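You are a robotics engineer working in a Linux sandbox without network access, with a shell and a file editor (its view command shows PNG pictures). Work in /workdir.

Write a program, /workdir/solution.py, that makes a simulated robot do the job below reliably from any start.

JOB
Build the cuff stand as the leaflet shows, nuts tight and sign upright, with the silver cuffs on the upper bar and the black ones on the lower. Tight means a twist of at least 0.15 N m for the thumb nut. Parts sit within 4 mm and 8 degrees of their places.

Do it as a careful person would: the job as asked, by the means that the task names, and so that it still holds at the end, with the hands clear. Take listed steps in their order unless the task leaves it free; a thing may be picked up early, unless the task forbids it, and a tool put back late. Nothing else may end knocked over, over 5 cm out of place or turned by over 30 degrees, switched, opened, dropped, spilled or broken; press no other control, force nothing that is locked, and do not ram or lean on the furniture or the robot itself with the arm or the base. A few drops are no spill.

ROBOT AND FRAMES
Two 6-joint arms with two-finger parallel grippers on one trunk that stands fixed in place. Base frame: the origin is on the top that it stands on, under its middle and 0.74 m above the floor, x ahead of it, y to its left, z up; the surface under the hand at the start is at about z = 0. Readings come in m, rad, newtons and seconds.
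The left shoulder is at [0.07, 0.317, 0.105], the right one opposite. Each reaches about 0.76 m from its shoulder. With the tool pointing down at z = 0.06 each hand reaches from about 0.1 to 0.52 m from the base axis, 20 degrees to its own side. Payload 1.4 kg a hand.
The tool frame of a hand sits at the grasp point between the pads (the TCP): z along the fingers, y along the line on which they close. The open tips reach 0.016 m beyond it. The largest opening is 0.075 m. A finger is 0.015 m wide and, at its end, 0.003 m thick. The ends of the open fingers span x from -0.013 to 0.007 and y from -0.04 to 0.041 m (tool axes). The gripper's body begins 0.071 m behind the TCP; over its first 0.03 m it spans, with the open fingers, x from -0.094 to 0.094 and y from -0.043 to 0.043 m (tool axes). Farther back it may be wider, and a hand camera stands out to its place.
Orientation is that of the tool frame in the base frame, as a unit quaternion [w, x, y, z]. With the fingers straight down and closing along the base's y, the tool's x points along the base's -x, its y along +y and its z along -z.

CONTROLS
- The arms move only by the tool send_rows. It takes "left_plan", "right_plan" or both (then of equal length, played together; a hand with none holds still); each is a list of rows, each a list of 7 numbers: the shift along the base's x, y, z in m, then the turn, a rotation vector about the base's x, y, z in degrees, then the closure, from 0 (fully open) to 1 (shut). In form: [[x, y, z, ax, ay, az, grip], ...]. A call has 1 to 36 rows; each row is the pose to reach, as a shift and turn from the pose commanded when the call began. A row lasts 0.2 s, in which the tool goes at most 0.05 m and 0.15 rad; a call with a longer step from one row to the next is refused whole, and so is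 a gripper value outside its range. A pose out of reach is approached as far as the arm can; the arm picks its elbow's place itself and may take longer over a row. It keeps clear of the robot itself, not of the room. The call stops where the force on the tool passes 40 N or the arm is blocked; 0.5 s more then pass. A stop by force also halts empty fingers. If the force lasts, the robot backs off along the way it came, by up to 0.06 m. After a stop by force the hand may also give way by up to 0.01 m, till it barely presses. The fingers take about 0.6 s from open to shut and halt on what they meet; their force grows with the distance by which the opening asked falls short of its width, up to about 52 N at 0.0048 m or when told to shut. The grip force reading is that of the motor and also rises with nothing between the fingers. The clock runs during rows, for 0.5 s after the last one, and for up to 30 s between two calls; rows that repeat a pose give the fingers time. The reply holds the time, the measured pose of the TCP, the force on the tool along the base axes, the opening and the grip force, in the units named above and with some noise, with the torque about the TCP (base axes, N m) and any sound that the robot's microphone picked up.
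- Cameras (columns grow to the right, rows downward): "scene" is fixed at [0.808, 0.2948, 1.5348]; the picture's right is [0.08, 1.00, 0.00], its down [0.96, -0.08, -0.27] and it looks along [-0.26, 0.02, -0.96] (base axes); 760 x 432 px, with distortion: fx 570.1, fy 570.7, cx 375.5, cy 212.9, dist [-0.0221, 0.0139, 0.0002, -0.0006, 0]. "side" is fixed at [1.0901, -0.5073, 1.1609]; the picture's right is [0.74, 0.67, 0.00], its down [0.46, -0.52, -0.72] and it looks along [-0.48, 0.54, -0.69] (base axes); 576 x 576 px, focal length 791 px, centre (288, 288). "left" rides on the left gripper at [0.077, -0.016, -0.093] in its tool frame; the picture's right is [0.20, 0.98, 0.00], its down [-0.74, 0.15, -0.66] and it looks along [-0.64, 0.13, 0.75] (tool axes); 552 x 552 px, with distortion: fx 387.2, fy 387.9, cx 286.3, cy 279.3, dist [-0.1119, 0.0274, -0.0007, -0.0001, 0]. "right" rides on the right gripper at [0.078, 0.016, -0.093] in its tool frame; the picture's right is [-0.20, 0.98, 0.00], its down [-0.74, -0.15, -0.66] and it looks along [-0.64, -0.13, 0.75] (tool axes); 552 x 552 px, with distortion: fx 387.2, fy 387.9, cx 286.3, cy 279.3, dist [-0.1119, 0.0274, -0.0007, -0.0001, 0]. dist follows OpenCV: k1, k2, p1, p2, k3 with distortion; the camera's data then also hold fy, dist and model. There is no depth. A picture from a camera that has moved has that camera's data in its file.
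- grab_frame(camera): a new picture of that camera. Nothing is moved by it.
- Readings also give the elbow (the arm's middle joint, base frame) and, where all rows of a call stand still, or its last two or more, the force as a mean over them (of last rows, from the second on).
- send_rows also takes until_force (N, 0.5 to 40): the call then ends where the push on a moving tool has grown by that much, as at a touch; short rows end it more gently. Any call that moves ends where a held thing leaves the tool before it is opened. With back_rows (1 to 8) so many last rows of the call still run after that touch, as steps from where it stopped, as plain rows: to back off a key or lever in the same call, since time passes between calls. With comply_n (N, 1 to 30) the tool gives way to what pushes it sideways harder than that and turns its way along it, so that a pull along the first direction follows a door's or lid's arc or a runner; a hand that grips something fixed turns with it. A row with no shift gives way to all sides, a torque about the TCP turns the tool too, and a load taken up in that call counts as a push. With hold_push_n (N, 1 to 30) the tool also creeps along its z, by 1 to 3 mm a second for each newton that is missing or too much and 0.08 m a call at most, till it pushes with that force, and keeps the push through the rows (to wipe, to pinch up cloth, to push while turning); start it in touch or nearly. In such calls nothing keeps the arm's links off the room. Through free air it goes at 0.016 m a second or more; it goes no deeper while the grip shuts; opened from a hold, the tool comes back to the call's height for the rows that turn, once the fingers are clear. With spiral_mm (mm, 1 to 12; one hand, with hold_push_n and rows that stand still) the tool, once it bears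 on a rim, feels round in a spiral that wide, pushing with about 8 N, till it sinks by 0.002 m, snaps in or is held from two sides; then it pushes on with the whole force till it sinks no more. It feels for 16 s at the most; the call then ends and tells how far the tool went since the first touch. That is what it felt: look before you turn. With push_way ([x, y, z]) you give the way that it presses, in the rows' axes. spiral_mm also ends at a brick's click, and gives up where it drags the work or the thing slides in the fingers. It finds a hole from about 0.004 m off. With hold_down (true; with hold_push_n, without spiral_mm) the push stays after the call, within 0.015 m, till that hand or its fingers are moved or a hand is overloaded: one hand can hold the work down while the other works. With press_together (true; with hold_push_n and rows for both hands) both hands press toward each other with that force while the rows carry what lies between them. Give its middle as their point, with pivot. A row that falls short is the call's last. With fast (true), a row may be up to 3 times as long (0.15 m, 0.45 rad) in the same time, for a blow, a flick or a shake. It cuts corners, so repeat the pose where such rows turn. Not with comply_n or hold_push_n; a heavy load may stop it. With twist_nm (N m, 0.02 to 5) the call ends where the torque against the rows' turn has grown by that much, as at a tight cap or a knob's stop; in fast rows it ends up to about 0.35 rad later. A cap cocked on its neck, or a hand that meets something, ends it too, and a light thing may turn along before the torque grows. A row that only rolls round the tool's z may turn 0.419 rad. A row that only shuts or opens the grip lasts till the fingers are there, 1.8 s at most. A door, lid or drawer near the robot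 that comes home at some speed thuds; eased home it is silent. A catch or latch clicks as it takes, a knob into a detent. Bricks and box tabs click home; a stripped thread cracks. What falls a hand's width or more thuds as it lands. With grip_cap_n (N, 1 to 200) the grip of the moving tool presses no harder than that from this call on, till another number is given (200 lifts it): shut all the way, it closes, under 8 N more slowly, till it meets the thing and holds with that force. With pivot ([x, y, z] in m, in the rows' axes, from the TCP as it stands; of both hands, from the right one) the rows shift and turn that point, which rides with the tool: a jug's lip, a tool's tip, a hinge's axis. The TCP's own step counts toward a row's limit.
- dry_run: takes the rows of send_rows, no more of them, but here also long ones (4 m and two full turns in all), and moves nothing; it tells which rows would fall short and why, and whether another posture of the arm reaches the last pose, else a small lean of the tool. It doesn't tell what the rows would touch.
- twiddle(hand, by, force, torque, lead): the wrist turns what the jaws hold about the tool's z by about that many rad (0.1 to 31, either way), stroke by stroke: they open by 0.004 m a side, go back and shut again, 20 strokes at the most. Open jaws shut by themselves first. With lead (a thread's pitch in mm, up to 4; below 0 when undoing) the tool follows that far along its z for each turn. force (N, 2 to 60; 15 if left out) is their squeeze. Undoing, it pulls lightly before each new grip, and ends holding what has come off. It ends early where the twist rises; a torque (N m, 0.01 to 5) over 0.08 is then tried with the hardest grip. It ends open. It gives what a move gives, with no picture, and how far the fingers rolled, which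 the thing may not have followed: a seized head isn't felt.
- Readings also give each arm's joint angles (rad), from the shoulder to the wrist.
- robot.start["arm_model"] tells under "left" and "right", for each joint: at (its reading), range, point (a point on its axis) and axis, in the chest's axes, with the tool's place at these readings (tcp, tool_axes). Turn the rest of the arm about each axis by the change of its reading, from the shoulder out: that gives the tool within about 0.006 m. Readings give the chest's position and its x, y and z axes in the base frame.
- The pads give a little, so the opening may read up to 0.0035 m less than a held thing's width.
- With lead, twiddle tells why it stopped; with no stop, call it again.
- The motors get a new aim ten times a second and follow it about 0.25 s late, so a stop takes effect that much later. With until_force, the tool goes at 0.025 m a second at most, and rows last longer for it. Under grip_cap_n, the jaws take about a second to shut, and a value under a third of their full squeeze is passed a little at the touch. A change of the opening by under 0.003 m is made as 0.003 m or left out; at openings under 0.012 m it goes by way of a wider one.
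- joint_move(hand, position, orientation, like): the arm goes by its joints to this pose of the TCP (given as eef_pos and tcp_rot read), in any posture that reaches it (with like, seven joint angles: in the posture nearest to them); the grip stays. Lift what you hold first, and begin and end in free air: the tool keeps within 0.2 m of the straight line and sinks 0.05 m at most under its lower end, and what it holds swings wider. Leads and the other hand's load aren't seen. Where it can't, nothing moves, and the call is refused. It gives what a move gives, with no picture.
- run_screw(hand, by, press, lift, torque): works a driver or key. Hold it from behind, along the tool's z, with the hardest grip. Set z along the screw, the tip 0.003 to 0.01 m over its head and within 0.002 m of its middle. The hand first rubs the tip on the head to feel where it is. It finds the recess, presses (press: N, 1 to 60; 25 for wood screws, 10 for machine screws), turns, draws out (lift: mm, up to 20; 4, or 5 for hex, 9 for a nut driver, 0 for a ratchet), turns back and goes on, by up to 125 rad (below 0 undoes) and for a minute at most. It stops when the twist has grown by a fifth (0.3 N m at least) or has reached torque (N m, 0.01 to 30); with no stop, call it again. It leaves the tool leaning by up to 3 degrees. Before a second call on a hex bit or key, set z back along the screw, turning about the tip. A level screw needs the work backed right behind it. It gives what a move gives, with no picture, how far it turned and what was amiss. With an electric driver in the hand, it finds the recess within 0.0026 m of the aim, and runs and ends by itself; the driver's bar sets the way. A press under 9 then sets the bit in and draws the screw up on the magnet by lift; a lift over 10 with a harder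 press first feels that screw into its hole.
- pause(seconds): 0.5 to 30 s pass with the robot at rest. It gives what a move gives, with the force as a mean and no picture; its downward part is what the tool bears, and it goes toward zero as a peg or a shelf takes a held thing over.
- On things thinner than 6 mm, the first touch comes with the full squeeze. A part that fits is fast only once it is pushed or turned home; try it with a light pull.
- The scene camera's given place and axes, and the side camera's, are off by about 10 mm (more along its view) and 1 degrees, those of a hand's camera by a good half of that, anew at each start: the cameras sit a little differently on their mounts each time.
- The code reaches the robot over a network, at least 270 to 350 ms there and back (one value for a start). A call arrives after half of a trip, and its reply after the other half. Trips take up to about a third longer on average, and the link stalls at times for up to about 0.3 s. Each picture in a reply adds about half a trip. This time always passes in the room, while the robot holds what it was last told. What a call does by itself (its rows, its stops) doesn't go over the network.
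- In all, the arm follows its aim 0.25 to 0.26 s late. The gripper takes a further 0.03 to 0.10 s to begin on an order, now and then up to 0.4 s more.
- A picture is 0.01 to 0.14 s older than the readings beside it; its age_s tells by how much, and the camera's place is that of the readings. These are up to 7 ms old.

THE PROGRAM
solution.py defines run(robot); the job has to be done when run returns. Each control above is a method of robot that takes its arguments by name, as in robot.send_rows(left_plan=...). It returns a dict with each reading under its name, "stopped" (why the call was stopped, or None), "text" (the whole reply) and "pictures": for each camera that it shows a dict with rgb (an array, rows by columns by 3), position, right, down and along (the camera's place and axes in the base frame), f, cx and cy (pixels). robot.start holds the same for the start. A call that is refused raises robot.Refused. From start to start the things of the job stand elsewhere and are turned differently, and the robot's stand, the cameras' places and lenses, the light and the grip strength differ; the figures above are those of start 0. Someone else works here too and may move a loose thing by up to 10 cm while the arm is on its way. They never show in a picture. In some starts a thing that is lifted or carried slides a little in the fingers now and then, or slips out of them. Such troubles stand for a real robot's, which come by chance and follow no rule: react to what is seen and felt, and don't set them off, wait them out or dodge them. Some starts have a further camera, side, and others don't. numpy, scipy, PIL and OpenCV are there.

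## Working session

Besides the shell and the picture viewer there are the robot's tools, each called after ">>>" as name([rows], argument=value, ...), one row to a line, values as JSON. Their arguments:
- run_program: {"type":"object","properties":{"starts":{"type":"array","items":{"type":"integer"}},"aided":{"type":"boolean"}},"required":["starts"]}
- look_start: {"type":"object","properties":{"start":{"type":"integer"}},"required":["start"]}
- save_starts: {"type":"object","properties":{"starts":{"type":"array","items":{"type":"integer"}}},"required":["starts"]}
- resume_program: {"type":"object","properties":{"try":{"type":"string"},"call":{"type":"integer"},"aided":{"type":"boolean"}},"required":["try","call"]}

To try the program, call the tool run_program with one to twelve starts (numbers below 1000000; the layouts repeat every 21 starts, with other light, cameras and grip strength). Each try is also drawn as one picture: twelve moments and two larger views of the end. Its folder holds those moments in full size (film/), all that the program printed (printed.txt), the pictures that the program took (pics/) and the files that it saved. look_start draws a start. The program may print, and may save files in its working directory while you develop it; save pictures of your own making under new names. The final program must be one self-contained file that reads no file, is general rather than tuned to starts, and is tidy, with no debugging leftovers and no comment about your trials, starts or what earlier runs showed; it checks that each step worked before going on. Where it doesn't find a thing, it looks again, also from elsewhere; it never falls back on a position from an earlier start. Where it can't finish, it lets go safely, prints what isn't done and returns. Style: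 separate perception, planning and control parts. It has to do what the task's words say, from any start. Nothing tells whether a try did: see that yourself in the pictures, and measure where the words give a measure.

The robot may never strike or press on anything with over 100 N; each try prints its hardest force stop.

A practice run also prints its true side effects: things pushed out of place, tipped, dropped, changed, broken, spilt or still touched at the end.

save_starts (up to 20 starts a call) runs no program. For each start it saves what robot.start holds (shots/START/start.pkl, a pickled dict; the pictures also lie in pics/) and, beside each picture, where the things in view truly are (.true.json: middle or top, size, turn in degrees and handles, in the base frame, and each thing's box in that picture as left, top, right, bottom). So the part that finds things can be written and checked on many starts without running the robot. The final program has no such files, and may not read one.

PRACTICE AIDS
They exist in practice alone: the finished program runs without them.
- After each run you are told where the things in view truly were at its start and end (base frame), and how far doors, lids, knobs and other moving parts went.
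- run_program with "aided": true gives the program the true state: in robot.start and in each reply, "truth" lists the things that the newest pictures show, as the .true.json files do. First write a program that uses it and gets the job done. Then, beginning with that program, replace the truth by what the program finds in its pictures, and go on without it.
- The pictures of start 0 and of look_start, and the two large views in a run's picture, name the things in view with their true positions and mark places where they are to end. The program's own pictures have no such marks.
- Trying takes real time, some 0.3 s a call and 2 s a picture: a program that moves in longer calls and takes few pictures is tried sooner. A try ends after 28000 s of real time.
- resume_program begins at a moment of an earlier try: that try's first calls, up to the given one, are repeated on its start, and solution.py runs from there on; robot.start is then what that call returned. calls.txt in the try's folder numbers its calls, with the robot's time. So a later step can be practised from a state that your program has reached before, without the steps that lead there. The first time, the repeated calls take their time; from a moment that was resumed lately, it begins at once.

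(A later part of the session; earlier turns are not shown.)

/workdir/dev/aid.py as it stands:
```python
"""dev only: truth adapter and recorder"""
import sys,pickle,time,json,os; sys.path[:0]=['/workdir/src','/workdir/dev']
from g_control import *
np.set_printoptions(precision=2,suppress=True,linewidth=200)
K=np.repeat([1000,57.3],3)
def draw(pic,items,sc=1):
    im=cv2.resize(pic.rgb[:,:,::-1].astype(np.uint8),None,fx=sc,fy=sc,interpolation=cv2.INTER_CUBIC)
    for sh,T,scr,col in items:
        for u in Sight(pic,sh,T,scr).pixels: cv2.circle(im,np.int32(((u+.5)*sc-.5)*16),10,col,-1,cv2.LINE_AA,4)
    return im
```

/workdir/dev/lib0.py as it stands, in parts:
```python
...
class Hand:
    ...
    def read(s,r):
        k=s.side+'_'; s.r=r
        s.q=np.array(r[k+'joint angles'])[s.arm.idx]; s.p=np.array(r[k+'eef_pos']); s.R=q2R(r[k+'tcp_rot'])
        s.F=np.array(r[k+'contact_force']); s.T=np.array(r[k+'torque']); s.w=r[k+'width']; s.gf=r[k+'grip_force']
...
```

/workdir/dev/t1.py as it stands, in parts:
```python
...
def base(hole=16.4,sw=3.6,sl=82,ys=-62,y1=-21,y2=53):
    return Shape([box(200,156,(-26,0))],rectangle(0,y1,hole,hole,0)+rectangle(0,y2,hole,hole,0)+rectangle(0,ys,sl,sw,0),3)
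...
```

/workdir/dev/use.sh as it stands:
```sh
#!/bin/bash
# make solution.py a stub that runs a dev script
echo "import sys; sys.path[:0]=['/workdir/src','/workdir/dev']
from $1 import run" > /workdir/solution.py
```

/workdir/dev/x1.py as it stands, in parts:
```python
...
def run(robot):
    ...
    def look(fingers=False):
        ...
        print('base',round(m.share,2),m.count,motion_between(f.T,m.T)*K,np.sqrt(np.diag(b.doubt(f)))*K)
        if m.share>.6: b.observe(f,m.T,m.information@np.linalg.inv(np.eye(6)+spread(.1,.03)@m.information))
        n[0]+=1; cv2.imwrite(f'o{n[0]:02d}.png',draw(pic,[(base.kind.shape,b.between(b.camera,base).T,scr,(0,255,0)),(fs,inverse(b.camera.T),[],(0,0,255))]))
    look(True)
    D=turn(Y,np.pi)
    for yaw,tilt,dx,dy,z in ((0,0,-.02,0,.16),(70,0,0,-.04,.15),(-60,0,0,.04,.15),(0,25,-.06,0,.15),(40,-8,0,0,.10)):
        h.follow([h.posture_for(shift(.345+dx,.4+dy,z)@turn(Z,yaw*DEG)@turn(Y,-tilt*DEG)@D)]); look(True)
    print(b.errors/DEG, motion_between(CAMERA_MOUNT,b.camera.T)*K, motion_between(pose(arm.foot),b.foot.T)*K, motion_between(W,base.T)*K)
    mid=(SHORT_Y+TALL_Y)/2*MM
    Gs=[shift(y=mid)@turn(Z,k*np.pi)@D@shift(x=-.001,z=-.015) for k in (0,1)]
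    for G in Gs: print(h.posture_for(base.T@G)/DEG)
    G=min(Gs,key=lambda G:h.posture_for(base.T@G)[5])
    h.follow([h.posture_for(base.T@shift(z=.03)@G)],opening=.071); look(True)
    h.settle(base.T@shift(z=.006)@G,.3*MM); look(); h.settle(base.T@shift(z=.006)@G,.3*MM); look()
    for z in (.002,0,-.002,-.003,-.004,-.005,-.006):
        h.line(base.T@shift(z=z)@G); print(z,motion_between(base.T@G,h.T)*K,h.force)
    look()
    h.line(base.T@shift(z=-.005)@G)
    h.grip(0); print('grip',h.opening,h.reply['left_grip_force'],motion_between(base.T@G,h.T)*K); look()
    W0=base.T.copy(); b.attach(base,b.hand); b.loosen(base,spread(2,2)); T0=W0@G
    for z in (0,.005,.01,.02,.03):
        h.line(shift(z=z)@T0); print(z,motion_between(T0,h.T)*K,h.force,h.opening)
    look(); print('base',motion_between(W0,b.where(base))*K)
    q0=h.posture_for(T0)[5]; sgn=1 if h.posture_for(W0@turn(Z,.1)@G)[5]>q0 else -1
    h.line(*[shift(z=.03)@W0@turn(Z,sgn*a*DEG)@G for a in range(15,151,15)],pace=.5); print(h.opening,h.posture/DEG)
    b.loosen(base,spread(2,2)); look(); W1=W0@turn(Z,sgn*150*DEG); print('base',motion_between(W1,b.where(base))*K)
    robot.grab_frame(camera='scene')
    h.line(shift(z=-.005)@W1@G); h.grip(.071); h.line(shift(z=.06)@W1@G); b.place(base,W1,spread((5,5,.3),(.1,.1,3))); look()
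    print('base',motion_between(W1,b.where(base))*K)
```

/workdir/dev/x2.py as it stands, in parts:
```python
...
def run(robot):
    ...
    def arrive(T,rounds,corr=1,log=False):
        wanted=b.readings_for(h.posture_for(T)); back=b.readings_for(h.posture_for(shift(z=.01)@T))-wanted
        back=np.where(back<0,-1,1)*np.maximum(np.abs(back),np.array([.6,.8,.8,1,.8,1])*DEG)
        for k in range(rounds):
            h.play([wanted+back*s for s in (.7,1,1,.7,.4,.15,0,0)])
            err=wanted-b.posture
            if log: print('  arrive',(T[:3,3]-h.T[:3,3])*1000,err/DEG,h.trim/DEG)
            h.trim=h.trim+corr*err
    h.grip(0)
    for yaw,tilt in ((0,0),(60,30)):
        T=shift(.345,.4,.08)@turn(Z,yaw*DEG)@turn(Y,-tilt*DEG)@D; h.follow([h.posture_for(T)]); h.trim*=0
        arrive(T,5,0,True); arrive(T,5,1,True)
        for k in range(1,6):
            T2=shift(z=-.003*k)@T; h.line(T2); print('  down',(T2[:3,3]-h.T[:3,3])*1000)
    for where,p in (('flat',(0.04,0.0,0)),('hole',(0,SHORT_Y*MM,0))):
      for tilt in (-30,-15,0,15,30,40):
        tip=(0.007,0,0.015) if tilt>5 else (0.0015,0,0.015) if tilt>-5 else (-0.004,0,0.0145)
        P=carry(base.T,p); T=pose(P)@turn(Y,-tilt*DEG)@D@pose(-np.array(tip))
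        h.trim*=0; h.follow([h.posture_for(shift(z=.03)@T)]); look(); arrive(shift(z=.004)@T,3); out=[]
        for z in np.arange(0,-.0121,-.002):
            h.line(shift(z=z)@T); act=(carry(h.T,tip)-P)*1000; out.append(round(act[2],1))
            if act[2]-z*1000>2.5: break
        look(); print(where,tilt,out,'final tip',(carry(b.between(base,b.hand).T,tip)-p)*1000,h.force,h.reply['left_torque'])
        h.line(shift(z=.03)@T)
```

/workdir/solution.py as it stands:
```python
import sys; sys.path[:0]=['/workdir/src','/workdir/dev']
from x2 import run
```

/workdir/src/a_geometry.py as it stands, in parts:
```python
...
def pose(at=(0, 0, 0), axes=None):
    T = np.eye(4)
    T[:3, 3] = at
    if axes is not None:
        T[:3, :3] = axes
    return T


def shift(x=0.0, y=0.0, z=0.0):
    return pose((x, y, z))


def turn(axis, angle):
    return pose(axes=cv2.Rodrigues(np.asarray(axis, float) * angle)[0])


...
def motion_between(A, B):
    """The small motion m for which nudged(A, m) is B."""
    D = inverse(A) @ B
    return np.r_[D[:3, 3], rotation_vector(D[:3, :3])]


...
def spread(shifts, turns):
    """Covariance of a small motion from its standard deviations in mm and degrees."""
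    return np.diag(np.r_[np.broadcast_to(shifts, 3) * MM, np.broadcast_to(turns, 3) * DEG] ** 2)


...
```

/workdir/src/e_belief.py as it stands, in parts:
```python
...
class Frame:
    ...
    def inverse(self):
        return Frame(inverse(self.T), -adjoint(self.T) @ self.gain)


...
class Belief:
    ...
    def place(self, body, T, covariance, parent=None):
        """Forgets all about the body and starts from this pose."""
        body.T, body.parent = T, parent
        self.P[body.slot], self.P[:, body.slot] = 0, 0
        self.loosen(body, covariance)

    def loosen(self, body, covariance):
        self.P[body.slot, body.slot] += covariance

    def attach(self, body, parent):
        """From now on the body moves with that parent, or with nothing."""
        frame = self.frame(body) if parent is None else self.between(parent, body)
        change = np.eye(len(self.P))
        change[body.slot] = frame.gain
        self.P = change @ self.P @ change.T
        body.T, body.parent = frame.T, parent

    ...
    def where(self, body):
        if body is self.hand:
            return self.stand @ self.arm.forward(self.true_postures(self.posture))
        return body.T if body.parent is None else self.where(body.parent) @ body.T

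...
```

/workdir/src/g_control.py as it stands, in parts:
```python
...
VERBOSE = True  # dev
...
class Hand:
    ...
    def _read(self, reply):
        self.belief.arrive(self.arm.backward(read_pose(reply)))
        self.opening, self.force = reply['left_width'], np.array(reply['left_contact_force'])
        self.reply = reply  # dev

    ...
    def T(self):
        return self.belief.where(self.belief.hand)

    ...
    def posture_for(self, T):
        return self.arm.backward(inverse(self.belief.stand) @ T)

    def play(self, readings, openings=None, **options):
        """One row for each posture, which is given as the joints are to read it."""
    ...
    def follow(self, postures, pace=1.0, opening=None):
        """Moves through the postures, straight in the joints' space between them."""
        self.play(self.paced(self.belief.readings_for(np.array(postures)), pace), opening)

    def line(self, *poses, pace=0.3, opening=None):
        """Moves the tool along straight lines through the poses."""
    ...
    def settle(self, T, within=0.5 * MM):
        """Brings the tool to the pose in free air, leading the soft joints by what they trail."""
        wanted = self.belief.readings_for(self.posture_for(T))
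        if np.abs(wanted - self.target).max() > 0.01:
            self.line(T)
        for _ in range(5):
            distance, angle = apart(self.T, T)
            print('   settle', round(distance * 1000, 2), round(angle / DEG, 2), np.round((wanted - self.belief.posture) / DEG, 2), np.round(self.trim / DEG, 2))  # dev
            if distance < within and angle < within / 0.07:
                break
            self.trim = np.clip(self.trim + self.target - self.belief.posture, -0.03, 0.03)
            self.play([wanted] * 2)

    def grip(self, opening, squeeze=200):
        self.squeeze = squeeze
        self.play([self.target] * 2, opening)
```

```bash
cd /workdir; cat runs/013_start1/printed.txt | cut -c1-200 | head -50
```

```text
  arrive [ 0.27  1.1  -0.73] [-0.03  0.17 -0.04 -0.1   0.25 -0.15] [0. 0. 0. 0. 0. 0.]
  arrive [-0.83  0.69 -1.32] [-0.02 -0.06  0.4  -0.31  0.25 -0.14] [0. 0. 0. 0. 0. 0.]
  arrive [ 0.99  0.59 -1.93] [ 0.1   0.43 -0.08 -0.21  0.28 -0.03] [0. 0. 0. 0. 0. 0.]
  arrive [ 0.19  1.09 -2.53] [-0.02  0.31  0.21 -0.38  0.28 -0.14] [0. 0. 0. 0. 0. 0.]
  arrive [ 0.27  1.1  -0.63] [-0.03  0.17 -0.06 -0.08  0.25 -0.15] [0. 0. 0. 0. 0. 0.]
  arrive [ 0.26  1.8  -0.43] [-0.12  0.09 -0.03 -0.15  0.22 -0.48] [0. 0. 0. 0. 0. 0.]
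  arrive [-1.36 -0.58 -0.09] [-0.08 -0.38  0.5  -0.21 -0.14  0.25] [-0.12  0.09 -0.03 -0.15  0.22 -0.48]
  arrive [ 0.86 -0.29  0.89] [ 0.2   0.17 -0.41  0.27  0.25  0.3 ] [-0.2  -0.29  0.48 -0.36  0.08 -0.23]
  arrive [ 0.42  0.94 -0.25] [-0.17  0.48 -0.52  0.41 -0.13 -0.3 ] [-0.01 -0.12  0.07 -0.09  0.33  0.06]
  arrive [ 0.32 -1.11 -1.17] [ 0.21 -0.31  0.62 -0.68  0.02  0.08] [-0.18  0.36 -0.45  0.33  0.21 -0.24]
  down [-0.25 -0.46  0.3 ]
  down [-1.33 -0.84 -0.71]
  down [-0.64 -0.92 -0.01]
  down [-0.94 -0.98  0.69]
  down [ 0.34 -0.17  0.59]
  arrive [-0.1   0.43 -0.75] [-0.06  0.08  0.1  -0.15  0.02 -0.07] [ 0.  0.  0. -0.  0. -0.]
  arrive [-0.01 -0.97 -0.74] [ 0.05 -0.16  0.32 -0.29 -0.23  0.05] [ 0.  0.  0. -0.  0. -0.]
  arrive [ 0.9   0.43 -1.05] [-0.14  0.22  0.04 -0.35 -0.23 -0.23] [ 0.  0.  0. -0.  0.  0.]
  arrive [0.89 0.24 1.45] [-0.14 -0.12 -0.19 -0.01 -0.27 -0.16] [ 0.  0.  0. -0.  0.  0.]
  arrive [-0.1   0.23 -0.65] [-0.06 -0.08  0.25 -0.32 -0.06 -0.19] [ 0.  0.  0. -0.  0.  0.]
  arrive [ 0.89 -0.77 -0.34] [ 0.13 -0.02  0.13 -0.3  -0.07  0.1 ] [ 0.  0.  0. -0.  0.  0.]
  arrive [-0.3  -0.07 -0.24] [-0.11 -0.09  0.12 -0.1  -0.24 -0.25] [ 0.13 -0.02  0.13 -0.3  -0.07  0.1 ]
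  arrive [-0.19  0.03 -0.55] [ 0.09  0.39 -0.32  0.42  0.22  0.14] [ 0.02 -0.11  0.26 -0.4  -0.31 -0.15]
  arrive [-1.09  1.13  0.35] [-0.4  -0.16  0.03  0.11 -0.3  -0.19] [ 0.12  0.28 -0.06  0.02 -0.09 -0.01]
  arrive [ 0.5   0.53 -0.15] [-0.1   0.04  0.03 -0.23 -0.08 -0.23] [-0.28  0.12 -0.03  0.13 -0.39 -0.21]
  down [-0.21 -0.44 -0.05]
  down [ 0.57 -1.62  1.35]
  down [ 0.46 -0.6   0.84]
  down [-0.24 -0.69  0.04]
  down [ 0.25 -0.67 -0.07]
Traceback (most recent call last):
  File "/workdir/dev/x2.py", line 41, in run
    h.trim*=0; h.follow([h.posture_for(shift(z=.03)@T)]); look(); arrive(shift(z=.004)@T,3); out=[]
               ~~~~~~~~^^^^^^^^^^^^^^^^^^^^^^^^^^^^^^^^^
  File "/workdir/src/g_control.py", line 77, in follow
    self.play(self.paced(self.belief.readings_for(np.array(postures)), pace), opening)
    ~~~~~~~~~^^^^^^^^^^^^^^^^^^^^^^^^^^^^^^^^^^^^^^^^^^^^^^^^^^^^^^^^^^^^^^^^^^^^^^^^^
  File "/workdir/src/g_control.py", line 58, in play
    raise Trouble(f"the arm was stopped ({reply['stopped'] or 'out of reach'})")
g_control.Trouble: the arm was stopped (out of reach)
```

```bash
cd /workdir; python3 - <<'EOF'
s=open('dev/x2.py').read()
a=s.index("    for yaw,tilt in ((0,0),(60,30)):"); b=s.index("    for where,p in")
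s=s[:a]+"""    T=shift(.345,.4,.08)@D; h.follow([h.posture_for(T)])
    for k in range(5): h._read(robot.pause(seconds=.5)); print('pause',(T[:3,3]-h.T[:3,3])*1000)
    for k in range(6): h.play([h.target]*2); print('hold',(T[:3,3]-h.T[:3,3])*1000)
    for k in range(6): h.play([h.target]*10); print('hold10',(T[:3,3]-h.T[:3,3])*1000)
"""+s[b:]
s=s.replace("T=pose(P)@turn(Y,-tilt*DEG)@D","T=pose(P)@turn(Z,np.pi/2)@turn(Y,-tilt*DEG)@D").replace("arrive(shift(z=.004)@T,3)","h.settle(shift(z=.004)@T,.0008)").replace("(0.04,0.0,0)","(0.0,0.02,0)")
open('dev/x2.py','w').write(s)
s=open('src/g_control.py').read()
s=s.replace("            print('   settle'","            if VERBOSE: print('   settle'")
open('src/g_control.py','w').write(s)
EOF
```

```text
(no output)
```

>>> run_program(starts=[1])

```text
start 1: the program ran to its end; ended at 240 s after 161 calls; force stops 0; side effects: none; picture: runs/014_start1/film.png
truly, at the start (base frame, m): stand base middle [0.345, 0.4, 0.022], turned 90.0 degrees; short post middle [0.36, 0.629, 0.019], turned -72.0 degrees; velvet bar middle [0.211, 0.303, 0.027], turned -89.0 degrees; black polish cuff middle [0.525, 0.229, 0.04], turned 14.0 degrees; black polish cuff middle [0.279, 0.044, 0.04], turned 94.0 degrees; tall post middle [0.29, 0.671, 0.019], turned -19.0 degrees; velvet bar middle [0.39, 0.13, 0.032], turned 90.0 degrees; silver cuff middle [0.428, 0.781, 0.04], turned -44.0 degrees; silver cuff middle [0.526, 0.774, 0.04], turned -141.0 degrees; cream sign middle [0.5, 0.47, 0.037], turned 90.0 degrees; thumb nut middle [0.464, 0.307, 0.015], turned -63.0 degrees; thumb nut middle [0.557, 0.135, 0.015], turned -125.0 degrees; boxed cuff middle [0.285, -0.295, 0.034], turned 180.0 degrees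; green work board middle [0.405, 0.4, 0.005], turned 90.0 degrees; boxed cuff middle [0.285, -0.39, 0.034], turned 180.0 degrees; sign holder middle [0.5, 0.47, 0.016], turned 90.0 degrees
truly, at the end (base frame, m): stand base middle [0.345, 0.4, 0.022], turned 90.0 degrees; short post middle [0.36, 0.628, 0.019], turned -72.0 degrees; velvet bar middle [0.211, 0.303, 0.027], turned -89.0 degrees; black polish cuff middle [0.525, 0.229, 0.04], turned 14.0 degrees; black polish cuff middle [0.279, 0.044, 0.04], turned 94.0 degrees; tall post middle [0.29, 0.671, 0.019], turned -19.0 degrees; velvet bar middle [0.39, 0.13, 0.032], turned 90.0 degrees; silver cuff middle [0.428, 0.781, 0.04], turned -44.0 degrees; silver cuff middle [0.526, 0.774, 0.04], turned -141.0 degrees; cream sign middle [0.5, 0.47, 0.037], turned 90.0 degrees; thumb nut middle [0.464, 0.307, 0.015], turned -63.0 degrees; thumb nut middle [0.557, 0.135, 0.015], turned -125.0 degrees; green work board middle [0.405, 0.4, 0.005], turned 90.0 degrees; boxed cuff middle [0.285, -0.295, 0.034], turned 180.0 degrees; sign holder middle [0.5, 0.47, 0.016], turned 90.0 degrees; boxed cuff middle [0.285, -0.39, 0.034], turned 180.0 degrees
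pause [ 0.12 -0.99 -0.93]
pause [ 0.12 -0.69 -1.03]
pause [ 0.12 -0.69 -0.93]
pause [ 0.12 -0.69 -0.93]
pause [ 0.12 -0.69 -0.93]
hold [ 0.12 -0.69 -0.93]
hold [ 0.22 -0.59 -0.93]
hold [ 0.22 -0.59 -0.93]
hold [ 0.22 -0.59 -0.93]
hold [ 0.22 -0.59 -0.93]
hold [ 0.22 -0.59 -0.83]
hold10 [ 0.22 -0.59 -0.83]
hold10 [ 0.22 -0.59 -0.83]
hold10 [ 0.22 -0.59 -0.83]
hold10 [ 0.32 -0.59 -0.83]
hold10 [ 0.32 -0.59 -0.83]
hold10 [ 0.32 -0.59 -0.83]
flat -30 [np.float64(2.2), np.float64(1.7)] final tip [-0.87 -0.16  1.83] [-0.4  0.6  4.1] [0.08, 0.0, -0.05]
flat -15 [np.float64(1.1), np.float64(0.7)] final tip [ 0.95 -0.72  1.19] [ 4.3  4.9 10.6] [0.09, 0.03, 0.01]
flat 0 [np.float64(1.3), np.float64(0.2), np.float64(-0.3)] final tip [ 0.02 -1.27  0.1 ] [ 3.   2.5 11.8] [0.07, 0.07, 0.01]
flat 15 [np.float64(0.1), np.float64(-0.2), np.float64(-0.4)] final tip [ 0.36 -1.28  0.22] [ 2.1 -0.2 12.8] [-0.02, 0.09, 0.02]
flat 30 [np.float64(1.0), np.float64(0.4), np.float64(-0.1)] final tip [ 0.66 -0.93  0.36] [ 4.1 -0.2  7.3] [-0.09, 0.03, 0.0]
flat 40 [np.float64(0.6), np.float64(0.1), np.float64(-0.3)] final tip [ 2.05 -0.45  0.29] [-0.1 -2.1  9.1] [-0.13, 0.06, 0.01]
hole -30 [np.float64(2.3), np.float64(0.7)] final tip [ 0.75 -1.01  0.47] [-1.4  0.9  0.9] [0.0, 0.02, -0.03]
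hole -15 [np.float64(0.3), np.float64(-1.5), np.float64(-2.0), np.float64(-2.4)] final tip [ 0.27 -0.93 -1.66] [ 2.9  5.6 11. ] [-0.03, 0.05, -0.06]
hole 0 [np.float64(0.3), np.float64(-0.9), np.float64(-3.1), np.float64(-3.6), np.float64(-3.5)] final tip [-1.07  1.06 -2.88] [ 3.   1.5 14. ] [0.23, 0.12, -0.05]
hole 15 [np.float64(0.9), np.float64(-1.3), np.float64(-2.3), np.float64(-2.8)] final tip [-0.13 -0.99 -2.06] [-0.4 -0.4  9.3] [0.01, 0.01, 0.02]
hole 30 [np.float64(2.2), np.float64(0.2), np.float64(-2.0), np.float64(-3.8), np.float64(-4.5)] final tip [ 0.44 -0.22 -4.12] [-3.1 -1.2  5.4] [-0.05, -0.02, 0.04]
hole 40 [np.float64(0.6), np.float64(-1.4), np.float64(-3.8), np.float64(-5.0), np.float64(-6.3), np.float64(-6.8)] final tip [ 0.78 -0.47 -6.06] [ 3.2 -2.4  8.8] [0.0, 0.06, -0.02]
```

```bash
cd /workdir; cat runs/014_start1/printed.txt | cut -c1-200 | head -50
```

```text
pause [ 0.12 -0.99 -0.93]
pause [ 0.12 -0.69 -1.03]
pause [ 0.12 -0.69 -0.93]
pause [ 0.12 -0.69 -0.93]
pause [ 0.12 -0.69 -0.93]
hold [ 0.12 -0.69 -0.93]
hold [ 0.22 -0.59 -0.93]
hold [ 0.22 -0.59 -0.93]
hold [ 0.22 -0.59 -0.93]
hold [ 0.22 -0.59 -0.93]
hold [ 0.22 -0.59 -0.83]
hold10 [ 0.22 -0.59 -0.83]
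hold10 [ 0.22 -0.59 -0.83]
hold10 [ 0.22 -0.59 -0.83]
hold10 [ 0.32 -0.59 -0.83]
hold10 [ 0.32 -0.59 -0.83]
hold10 [ 0.32 -0.59 -0.83]
flat -30 [np.float64(2.2), np.float64(1.7)] final tip [-0.87 -0.16  1.83] [-0.4  0.6  4.1] [0.08, 0.0, -0.05]
flat -15 [np.float64(1.1), np.float64(0.7)] final tip [ 0.95 -0.72  1.19] [ 4.3  4.9 10.6] [0.09, 0.03, 0.01]
flat 0 [np.float64(1.3), np.float64(0.2), np.float64(-0.3)] final tip [ 0.02 -1.27  0.1 ] [ 3.   2.5 11.8] [0.07, 0.07, 0.01]
flat 15 [np.float64(0.1), np.float64(-0.2), np.float64(-0.4)] final tip [ 0.36 -1.28  0.22] [ 2.1 -0.2 12.8] [-0.02, 0.09, 0.02]
flat 30 [np.float64(1.0), np.float64(0.4), np.float64(-0.1)] final tip [ 0.66 -0.93  0.36] [ 4.1 -0.2  7.3] [-0.09, 0.03, 0.0]
flat 40 [np.float64(0.6), np.float64(0.1), np.float64(-0.3)] final tip [ 2.05 -0.45  0.29] [-0.1 -2.1  9.1] [-0.13, 0.06, 0.01]
hole -30 [np.float64(2.3), np.float64(0.7)] final tip [ 0.75 -1.01  0.47] [-1.4  0.9  0.9] [0.0, 0.02, -0.03]
hole -15 [np.float64(0.3), np.float64(-1.5), np.float64(-2.0), np.float64(-2.4)] final tip [ 0.27 -0.93 -1.66] [ 2.9  5.6 11. ] [-0.03, 0.05, -0.06]
hole 0 [np.float64(0.3), np.float64(-0.9), np.float64(-3.1), np.float64(-3.6), np.float64(-3.5)] final tip [-1.07  1.06 -2.88] [ 3.   1.5 14. ] [0.23, 0.12, -0.05]
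hole 15 [np.float64(0.9), np.float64(-1.3), np.float64(-2.3), np.float64(-2.8)] final tip [-0.13 -0.99 -2.06] [-0.4 -0.4  9.3] [0.01, 0.01, 0.02]
hole 30 [np.float64(2.2), np.float64(0.2), np.float64(-2.0), np.float64(-3.8), np.float64(-4.5)] final tip [ 0.44 -0.22 -4.12] [-3.1 -1.2  5.4] [-0.05, -0.02, 0.04]
hole 40 [np.float64(0.6), np.float64(-1.4), np.float64(-3.8), np.float64(-5.0), np.float64(-6.3), np.float64(-6.8)] final tip [ 0.78 -0.47 -6.06] [ 3.2 -2.4  8.8] [0.0, 0.06, -0.02]
```

```bash
cd /workdir
python3 - <<'EOF'
s=open('dev/x1.py').read()
a=s.index("    mid=(SHORT_Y")
s=s[:a]+"""    mid=(SHORT_Y+TALL_Y)/2*MM
    Gs=[shift(y=mid)@turn(Z,k*np.pi)@turn(Y,-38*DEG)@D@shift(x=-.006,z=-.015) for k in (0,1)]
    for G in Gs: print(h.posture_for(base.T@G)/DEG)
    G=min(Gs,key=lambda G:h.posture_for(base.T@G)[5])
    h.follow([h.posture_for(base.T@shift(z=.03)@G)],opening=.069); look(True)
    h.settle(base.T@shift(z=.003)@G,.8*MM); look()
    for z in (-.004,-.009):
        h.line(base.T@shift(z=z)@G); print(z,motion_between(base.T,h.T@inverse(G))*K,h.force)
    look()
    h.grip(0); print('grip',h.opening,h.reply['left_grip_force'],motion_between(base.T,h.T@inverse(G))*K); look()
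    W0=base.T.copy(); G=inverse(W0)@h.T; b.attach(base,b.hand); b.loosen(base,spread(2,2)); T0=W0@G
    for z in (0,.005,.01,.02,.03):
        h.line(shift(z=z)@T0); print(z,motion_between(T0,h.T)*K,h.force,h.opening)
    b.loosen(base,spread(2,2)); look(); print('base',motion_between(W0,b.where(base))*K)
    q0=h.posture_for(T0)[5]; sgn=1 if h.posture_for(W0@turn(Z,.1)@G)[5]>q0 else -1
    h.line(*[shift(z=.03)@W0@turn(Z,sgn*a*DEG)@G for a in range(15,151,15)],pace=.5); print(h.opening,h.posture/DEG)
    b.loosen(base,spread(2,2)); look(); W1=W0@turn(Z,sgn*150*DEG); print('base',motion_between(W1,b.where(base))*K)
    robot.grab_frame(camera='side')
    h.line(shift(z=-.005)@W1@G); h.grip(.069); h.line(shift(z=.06)@W1@G); b.place(base,W1,spread((5,5,.3),(.1,.1,3))); look()
    print('base',motion_between(W1,b.where(base))*K)
"""
open('dev/x1.py','w').write(s)
EOF
dev/use.sh x1
```

```text
(no output)
```

>>> run_program(starts=[1])

```text
start 1: the program crashed; ended at 27 s after 12 calls; force stops 0; side effects: none; picture: runs/015_start1/film.png
truly, at the start (base frame, m): stand base middle [0.345, 0.4, 0.022], turned 90.0 degrees; short post middle [0.36, 0.629, 0.019], turned -72.0 degrees; velvet bar middle [0.211, 0.303, 0.027], turned -89.0 degrees; black polish cuff middle [0.525, 0.229, 0.04], turned 14.0 degrees; black polish cuff middle [0.279, 0.044, 0.04], turned 94.0 degrees; tall post middle [0.29, 0.671, 0.019], turned -19.0 degrees; velvet bar middle [0.39, 0.13, 0.032], turned 90.0 degrees; silver cuff middle [0.428, 0.781, 0.04], turned -44.0 degrees; silver cuff middle [0.526, 0.774, 0.04], turned -141.0 degrees; cream sign middle [0.5, 0.47, 0.037], turned 90.0 degrees; thumb nut middle [0.464, 0.307, 0.015], turned -63.0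 degrees; thumb nut middle [0.557, 0.135, 0.015], turned -125.0 degrees; boxed cuff middle [0.285, -0.295, 0.034], turned 180.0 degrees; green work board middle [0.405, 0.4, 0.005], turned 90.0 degrees; boxed cuff middle [0.285, -0.39, 0.034], turned 180.0 degrees; sign holder middle [0.5, 0.47, 0.016], turned 90.0 degrees
truly, at the end (base frame, m): stand base middle [0.345, 0.4, 0.022], turned 90.0 degrees; short post middle [0.36, 0.629, 0.019], turned -72.0 degrees; velvet bar middle [0.211, 0.303, 0.027], turned -89.0 degrees; black polish cuff middle [0.525, 0.229, 0.04], turned 14.0 degrees; black polish cuff middle [0.279, 0.044, 0.04], turned 94.0 degrees; tall post middle [0.29, 0.671, 0.019], turned -19.0 degrees; velvet bar middle [0.39, 0.13, 0.032], turned 90.0 degrees; silver cuff middle [0.428, 0.781, 0.04], turned -44.0 degrees; silver cuff middle [0.526, 0.774, 0.04], turned -141.0 degrees; cream sign middle [0.5, 0.47, 0.037], turned 90.0 degrees; thumb nut middle [0.464, 0.307, 0.015], turned -63.0 degrees; thumb nut middle [0.557, 0.135, 0.015], turned -125.0 degrees; green work board middle [0.405, 0.4, 0.005], turned 90.0 degrees; boxed cuff middle [0.285, -0.295, 0.034], turned 180.0 degrees; boxed cuff middle [0.285, -0.39, 0.034], turned 180.0 degrees; sign holder middle [0.5, 0.47, 0.016], turned 90.0 degrees
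.4 -0.1  0.3  0.  -0.2 -0.5] F [-4.3 -2.1 -1.9] T [0.01, -0.02, -0.07] w 0.075 0.0
fingers 0.9828529717093092 [-0.06 -0.02 -0.02  0.04 -0.09  0.03]
base 0.91 296 [ 0.16 -0.83  0.31 -0.   -0.26  0.06] [1.07 1.14 0.53 0.25 0.26 0.2 ]
     > 19 rows; t 13.1 trail [ 0.6  0.4 -0.1 -0.1  0.2  0.4] F [-2.5 -0.1 -1.3] T [0.03, -0.05, 0.01] w 0.075 0.1
fingers 0.9538548427672955 [-0.07 -0.01 -0.02 -0.02 -0.02  0.02]
base 0.98 279 [-0.33 -0.14  0.    0.12  0.06 -0.3 ] [0.94 1.02 0.44 0.23 0.21 0.18]
     > 11 rows; t 17.1 trail [-1.6  0.2 -0.3 -0.1 -0.3 -0.3] F [3.1 0.4 3. ] T [0.03, 0.04, 0.0] w 0.075 0.1
fingers 0.9182198406147627 [-0.02  0.01 -0.02  0.05 -0.04  0.02]
base 0.97 298 [ 0.21  1.05 -0.47  0.24  0.15  0.18] [1.15 1.39 1.32 0.28 0.27 0.21]
     > 9 rows; t 20.8 trail [ 0.1 -1.8  0.4 -0.4  0.2 -0.4] F [-7.2 -2.1 -2.6] T [0.03, -0.04, -0.05] w 0.075 0.0
fingers 0.9466184818649814 [-0.03 -0.01  0.01  0.02 -0.04  0.02]
base 0.96 213 [-1.24  0.89  0.04  0.32 -0.04 -0.09] [0.82 1.   0.52 0.21 0.18 0.17]
[[-0.17  0.4  -0.32 -0.26 -0.66 -1.64]
 [ 0.    0.04  0.05  0.37  0.39  0.4 ]
 [ 0.    0.    0.    0.1   0.08  0.1 ]
 [-0.07  0.   -0.02 -0.11  0.01 -0.01]] [ 3.16 -0.44 11.93  0.48  0.18  0.69] [-0.58  0.04 -1.01 -0.1  -0.81  0.01] [ 0.22  0.33  0.01  0.02 -0.   -0.  ]
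[ -5.77   3.04 121.32  51.94 127.96  82.67]
[ -32.15   20.45  101.33   81.33   59.08 -128.35]
     > 20 rows; t 26.5 trail [-4.   2.7  0.5 -0.7 -2.4  8.2] F [4.1 1.5 0. ] T [0.05, 0.02, 0.0] w 0.069 0.1 left hand out of reach, approached as far as the arm can: row 19 (row 19: joint 4, 6 at its end (1 is at the shoulder); short by 0.003 m and 0.087 rad)
Traceback (most recent call last):
  File "/workdir/dev/x1.py", line 27, in run
    h.follow([h.posture_for(base.T@shift(z=.03)@G)],opening=.069); look(True)
    ~~~~~~~~^^^^^^^^^^^^^^^^^^^^^^^^^^^^^^^^^^^^^^^^^^^^^^^^^^^^^
  File "/workdir/src/g_control.py", line 77, in follow
    self.play(self.paced(self.belief.readings_for(np.array(postures)), pace), opening)
    ~~~~~~~~~^^^^^^^^^^^^^^^^^^^^^^^^^^^^^^^^^^^^^^^^^^^^^^^^^^^^^^^^^^^^^^^^^^^^^^^^^
  File "/workdir/src/g_control.py", line 58, in play
    raise Trouble(f"the arm was stopped ({reply['stopped'] or 'out of reach'})")
g_control.Trouble: the arm was stopped (out of reach)
```

```bash
cd /workdir; tail -n +26 runs/015_start1/printed.txt | cut -c1-200 | head -20
```

```text
  File "<frozen runpy>", line 203, in _run_module_as_main
  File "<frozen runpy>", line 88, in _run_code
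  File "/workdir/dev/x1.py", line 27, in run
    h.follow([h.posture_for(base.T@shift(z=.03)@G)],opening=.069); look(True)
    ~~~~~~~~^^^^^^^^^^^^^^^^^^^^^^^^^^^^^^^^^^^^^^^^^^^^^^^^^^^^^
  File "/workdir/src/g_control.py", line 77, in follow
    self.play(self.paced(self.belief.readings_for(np.array(postures)), pace), opening)
    ~~~~~~~~~^^^^^^^^^^^^^^^^^^^^^^^^^^^^^^^^^^^^^^^^^^^^^^^^^^^^^^^^^^^^^^^^^^^^^^^^^
  File "/workdir/src/g_control.py", line 58, in play
    raise Trouble(f"the arm was stopped ({reply['stopped'] or 'out of reach'})")
g_control.Trouble: the arm was stopped (out of reach)
```

```bash
cd /workdir; sed -i 's/G=min(Gs,key=lambda G:h.posture_for(base.T@G)\[5\])/G=Gs[0]/; s/sgn=1 if h.posture_for(W0@turn(Z,.1)@G)\[5\]>q0 else -1/sgn=-1 if h.posture_for(W0@turn(Z,.1)@G)[5]>q0 else 1/' dev/x1.py
```

```text
(no output)
```

>>> run_program(starts=[1])

```text
start 1: the program ran to its end; ended at 68 s after 39 calls; force stops 0; side effects: none; picture: runs/016_start1/film.png
truly, at the start (base frame, m): stand base middle [0.345, 0.4, 0.022], turned 90.0 degrees; short post middle [0.36, 0.629, 0.019], turned -72.0 degrees; velvet bar middle [0.211, 0.303, 0.027], turned -89.0 degrees; black polish cuff middle [0.525, 0.229, 0.04], turned 14.0 degrees; black polish cuff middle [0.279, 0.044, 0.04], turned 94.0 degrees; tall post middle [0.29, 0.671, 0.019], turned -19.0 degrees; velvet bar middle [0.39, 0.13, 0.032], turned 90.0 degrees; silver cuff middle [0.428, 0.781, 0.04], turned -44.0 degrees; silver cuff middle [0.526, 0.774, 0.04], turned -141.0 degrees; cream sign middle [0.5, 0.47, 0.037], turned 90.0 degrees; thumb nut middle [0.464, 0.307, 0.015], turned -63.0 degrees; thumb nut middle [0.557, 0.135, 0.015], turned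 -125.0 degrees; boxed cuff middle [0.285, -0.295, 0.034], turned 180.0 degrees; green work board middle [0.405, 0.4, 0.005], turned 90.0 degrees; boxed cuff middle [0.285, -0.39, 0.034], turned 180.0 degrees; sign holder middle [0.5, 0.47, 0.016], turned 90.0 degrees
truly, at the end (base frame, m): stand base middle [0.342, 0.408, 0.022], turned -60.0 degrees; short post middle [0.36, 0.628, 0.019], turned -73.0 degrees; velvet bar middle [0.197, 0.314, 0.023], turned -79.0 degrees; black polish cuff middle [0.525, 0.229, 0.04], turned 14.0 degrees; black polish cuff middle [0.279, 0.044, 0.04], turned 94.0 degrees; tall post middle [0.29, 0.671, 0.019], turned -22.0 degrees; velvet bar middle [0.39, 0.13, 0.032], turned 90.0 degrees; silver cuff middle [0.428, 0.781, 0.04], turned -44.0 degrees; silver cuff middle [0.526, 0.774, 0.04], turned -141.0 degrees; cream sign middle [0.5, 0.47, 0.037], turned 90.0 degrees; thumb nut middle [0.464, 0.307, 0.015], turned -63.0 degrees; thumb nut middle [0.557, 0.135, 0.015], turned -125.0 degrees; green work board middle [0.405, 0.4, 0.005], turned 90.0 degrees; boxed cuff middle [0.285, -0.295, 0.034], turned 180.0 degrees; boxed cuff middle [0.285, -0.39, 0.034], turned 180.0 degrees; sign holder middle [0.5, 0.47, 0.016], turned 90.0 degrees
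0.76 -1.54 -0.36 -0.16  0.17] [0.8 0.2 1.9]
     > 3 rows; t 38.8 trail [ 0.6  0.1  1.9 -0.2  0.   0.1] F [ 3.2 -0.1  4.6] T [-0.05, 0.16, 0.04] w 0.069 0.1
-0.009 [ 0.13  0.05 -5.53 -0.23 -0.24  0.04] [ 3.2 -0.1  4.6]
base 0.93 123 [-0.44  0.36 -0.44  0.05  0.03 -0.04] [0.38 0.64 0.33 0.15 0.08 0.11]
     > 2 rows; t 41.2 trail [ 0.8 -0.7  1.7  0.1 -0.   0. ] F [-5.6 -0.2  1.9] T [-0.04, -0.81, -0.36] w 0.059 54.5
grip 0.059 54.5 [ 0.55  0.59 -5.2  -0.07 -0.2   0.14]
base 0.9 122 [-0.26  0.07 -0.11  0.03 -0.03 -0.  ] [0.32 0.29 0.18 0.08 0.07 0.11]
     > 3 rows; t 43.6 trail [-1.1 -0.4 -0.6  0.  -0.2  0.2] F [-1.4  0.7 -3. ] T [0.14, -0.34, -0.12] w 0.059 54.2
0 [-0.41  0.58 -0.15 -0.02  0.02 -0.29] [-1.4  0.7 -3. ] 0.059
     > 3 rows; t 45.1 trail [-4.4 -1.3 -1.5  0.4 -1.2 -0.1] F [-2.2  0.  -9.9] T [0.23, 0.0, 0.05] w 0.059 54.4
0.005 [-0.12  1.53 -3.27 -0.41  1.06  0.04] [-2.2  0.  -9.9] 0.059
     > 3 rows; t 46.7 trail [-7.5 -2.9 -1.5  0.9 -2.1 -0.9] F [ -3.8  -0.2 -11.7] T [0.12, 0.07, 0.08] w 0.059 53.7
0.01 [-0.25  3.04 -7.35 -0.82  1.91  0.8 ] [ -3.8  -0.2 -11.7] 0.059
     > 3 rows; t 48.1 trail [-8.8 -4.1 -2.2  1.1 -2.4 -1.3] F [ -1.5  -0.5 -12.3] T [0.12, 0.1, 0.01] w 0.059 54.1
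0.02 [ -5.11   4.36 -14.64  -1.05   2.25   1.15] [ -1.5  -0.5 -12.3] 0.059
     > 3 rows; t 49.6 trail [-9.5 -4.2 -2.7  1.1 -2.4 -1.3] F [ -2.3   0.7 -12.4] T [0.1, 0.07, 0.02] w 0.059 53.8
0.03 [-10.62   4.48 -22.08  -1.05   2.25   1.16] [ -2.3   0.7 -12.4] 0.059
base 0.74 123 [ 4.53  1.71  0.65 -0.18  0.14 -1.54] [2.84 2.83 2.83 2.83 2.83 2.83]
base [-3.15  5.4  24.27  1.38  2.23 -1.7 ]
     > 36 rows; t 59.0 trail [-10.8   0.2  -0.5  -0.1  -3.1   0.1] F [ -3.8  -4.6 -11.1] T [0.22, -0.03, 0.01] w 0.059 54.3
     > 4 rows; t 60.6 trail [-10.6  -2.2  -0.7  -0.1  -2.8  -0.4] F [ -5.2  -4.2 -10.2] T [0.19, -0.05, 0.02] w 0.059 54.2
0.059 [-32.74  11.79 105.98  64.58  55.23 -93.51]
base 0.95 122 [-2.64 -1.6  -0.75  0.15 -0.17  1.4 ] [2.75 2.05 2.   2.01 2.01 2.03]
base [-9.44  2.34 24.12  0.2   2.85 -0.4 ]
     > 5 rows; t 64.0 trail [-3.9 -0.9  7.3  0.1 -2.3 -0.5] F [ 2.3 10.6 17.1] T [-0.68, 1.15, -0.82] w 0.059 54.0
     > 2 rows; t 65.4 trail [-3.9 -4.9  7.5  1.2 -2.  -0.8] F [ 0.   9.1 16.9] T [-0.33, 0.51, -0.36] w 0.0686 0.2
     > 7 rows; t 67.7 trail [-2.   0.9 -0.4 -0.2 -0.5  0. ] F [ 0.5  0.2 -2.4] T [0.09, -0.01, -0.02] w 0.069 0.0
base 0.98 204 [-9.43  1.94 -0.16 -0.15 -0.06 -0.54] [6.63 6.54 0.64 0.27 0.24 3.14]
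base [-5.59  1.45 -0.03 -0.02 -0.02 -0.94]
```

```bash
cd /workdir; tail -n +26 runs/016_start1/printed.txt | cut -c1-200 | head -22
```

```text
base 0.93 199 [-0.99 -0.64 -0.67  0.19 -0.07 -0.08] [0.82 1.19 0.55 0.29 0.21 0.15]
     > 5 rows; t 28.7 trail [ 0.  -0.2  0.9  0.  -0.3 -0.1] F [0.  0.1 2. ] T [-0.01, 0.0, 0.05] w 0.069 0.0
   settle 0.89 0.33 [ 0.05  0.09  0.16 -0.27  0.28  0.11] [0. 0. 0. 0. 0. 0.]
     > 2 rows; t 29.9 trail [-0.3  0.3  1.   0.  -0.4 -0.2] F [-0.3  0.5  1. ] T [-0.1, 0.04, -0.04] w 0.069 0.0
   settle 0.82 0.17 [-0.02 -0.17  0.17 -0.06  0.07  0.04] [ 0.05  0.09  0.16 -0.27  0.28  0.11]
     > 2 rows; t 31.2 trail [-1.4 -0.8 -0.1  0.2 -0.5 -0.4] F [1.4 0.4 1.6] T [-0.04, -0.01, -0.02] w 0.069 0.1
   settle 2.18 0.33 [ 0.02 -0.04 -0.29  0.14  0.09  0.12] [ 0.02 -0.08  0.33 -0.34  0.35  0.15]
     > 2 rows; t 32.4 trail [-1.8 -0.9 -0.7  0.1 -0.5 -0.5] F [-1.1  0.3 -1.5] T [-0.05, -0.01, -0.02] w 0.069 0.0
   settle 1.03 0.13 [ 0.01 -0.   -0.17  0.25  0.    0.12] [ 0.04 -0.12  0.04 -0.2   0.43  0.27]
     > 2 rows; t 33.6 trail [-1.6  0.2 -0.7 -0.  -0.2 -0.1] F [-2.2  0.  -0.5] T [-0.02, -0.03, -0.02] w 0.069 0.0
   settle 1.06 0.44 [-0.1  -0.04 -0.01  0.2  -0.25 -0.39] [ 0.05 -0.13 -0.13  0.06  0.44  0.4 ]
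     > 2 rows; t 34.9 trail [-0.4  0.8 -1.4 -0.   0.1  0.3] F [ 0.6 -0.2 -1.5] T [0.01, -0.01, 0.04] w 0.069 0.1
base 0.9 150 [-0.02  0.02  0.39  0.08 -0.08  0.06] [0.55 0.88 0.44 0.2  0.13 0.13]
     > 3 rows; t 37.3 trail [ 0.6  0.9  0.5 -0.2 -0.   0.3] F [0.8 0.2 1.9] T [0.0, 0.06, 0.03] w 0.069 0.1
-0.004 [ 1.07 -0.76 -1.54 -0.36 -0.16  0.17] [0.8 0.2 1.9]
     > 3 rows; t 38.8 trail [ 0.6  0.1  1.9 -0.2  0.   0.1] F [ 3.2 -0.1  4.6] T [-0.05, 0.16, 0.04] w 0.069 0.1
-0.009 [ 0.13  0.05 -5.53 -0.23 -0.24  0.04] [ 3.2 -0.1  4.6]
base 0.93 123 [-0.44  0.36 -0.44  0.05  0.03 -0.04] [0.38 0.64 0.33 0.15 0.08 0.11]
     > 2 rows; t 41.2 trail [ 0.8 -0.7  1.7  0.1 -0.   0. ] F [-5.6 -0.2  1.9] T [-0.04, -0.81, -0.36] w 0.059 54.5
grip 0.059 54.5 [ 0.55  0.59 -5.2  -0.07 -0.2   0.14]
base 0.9 122 [-0.26  0.07 -0.11  0.03 -0.03 -0.  ] [0.32 0.29 0.18 0.08 0.07 0.11]
     > 3 rows; t 43.6 trail [-1.1 -0.4 -0.6  0.  -0.2  0.2] F [-1.4  0.7 -3. ] T [0.14, -0.34, -0.12] w 0.059 54.2
```

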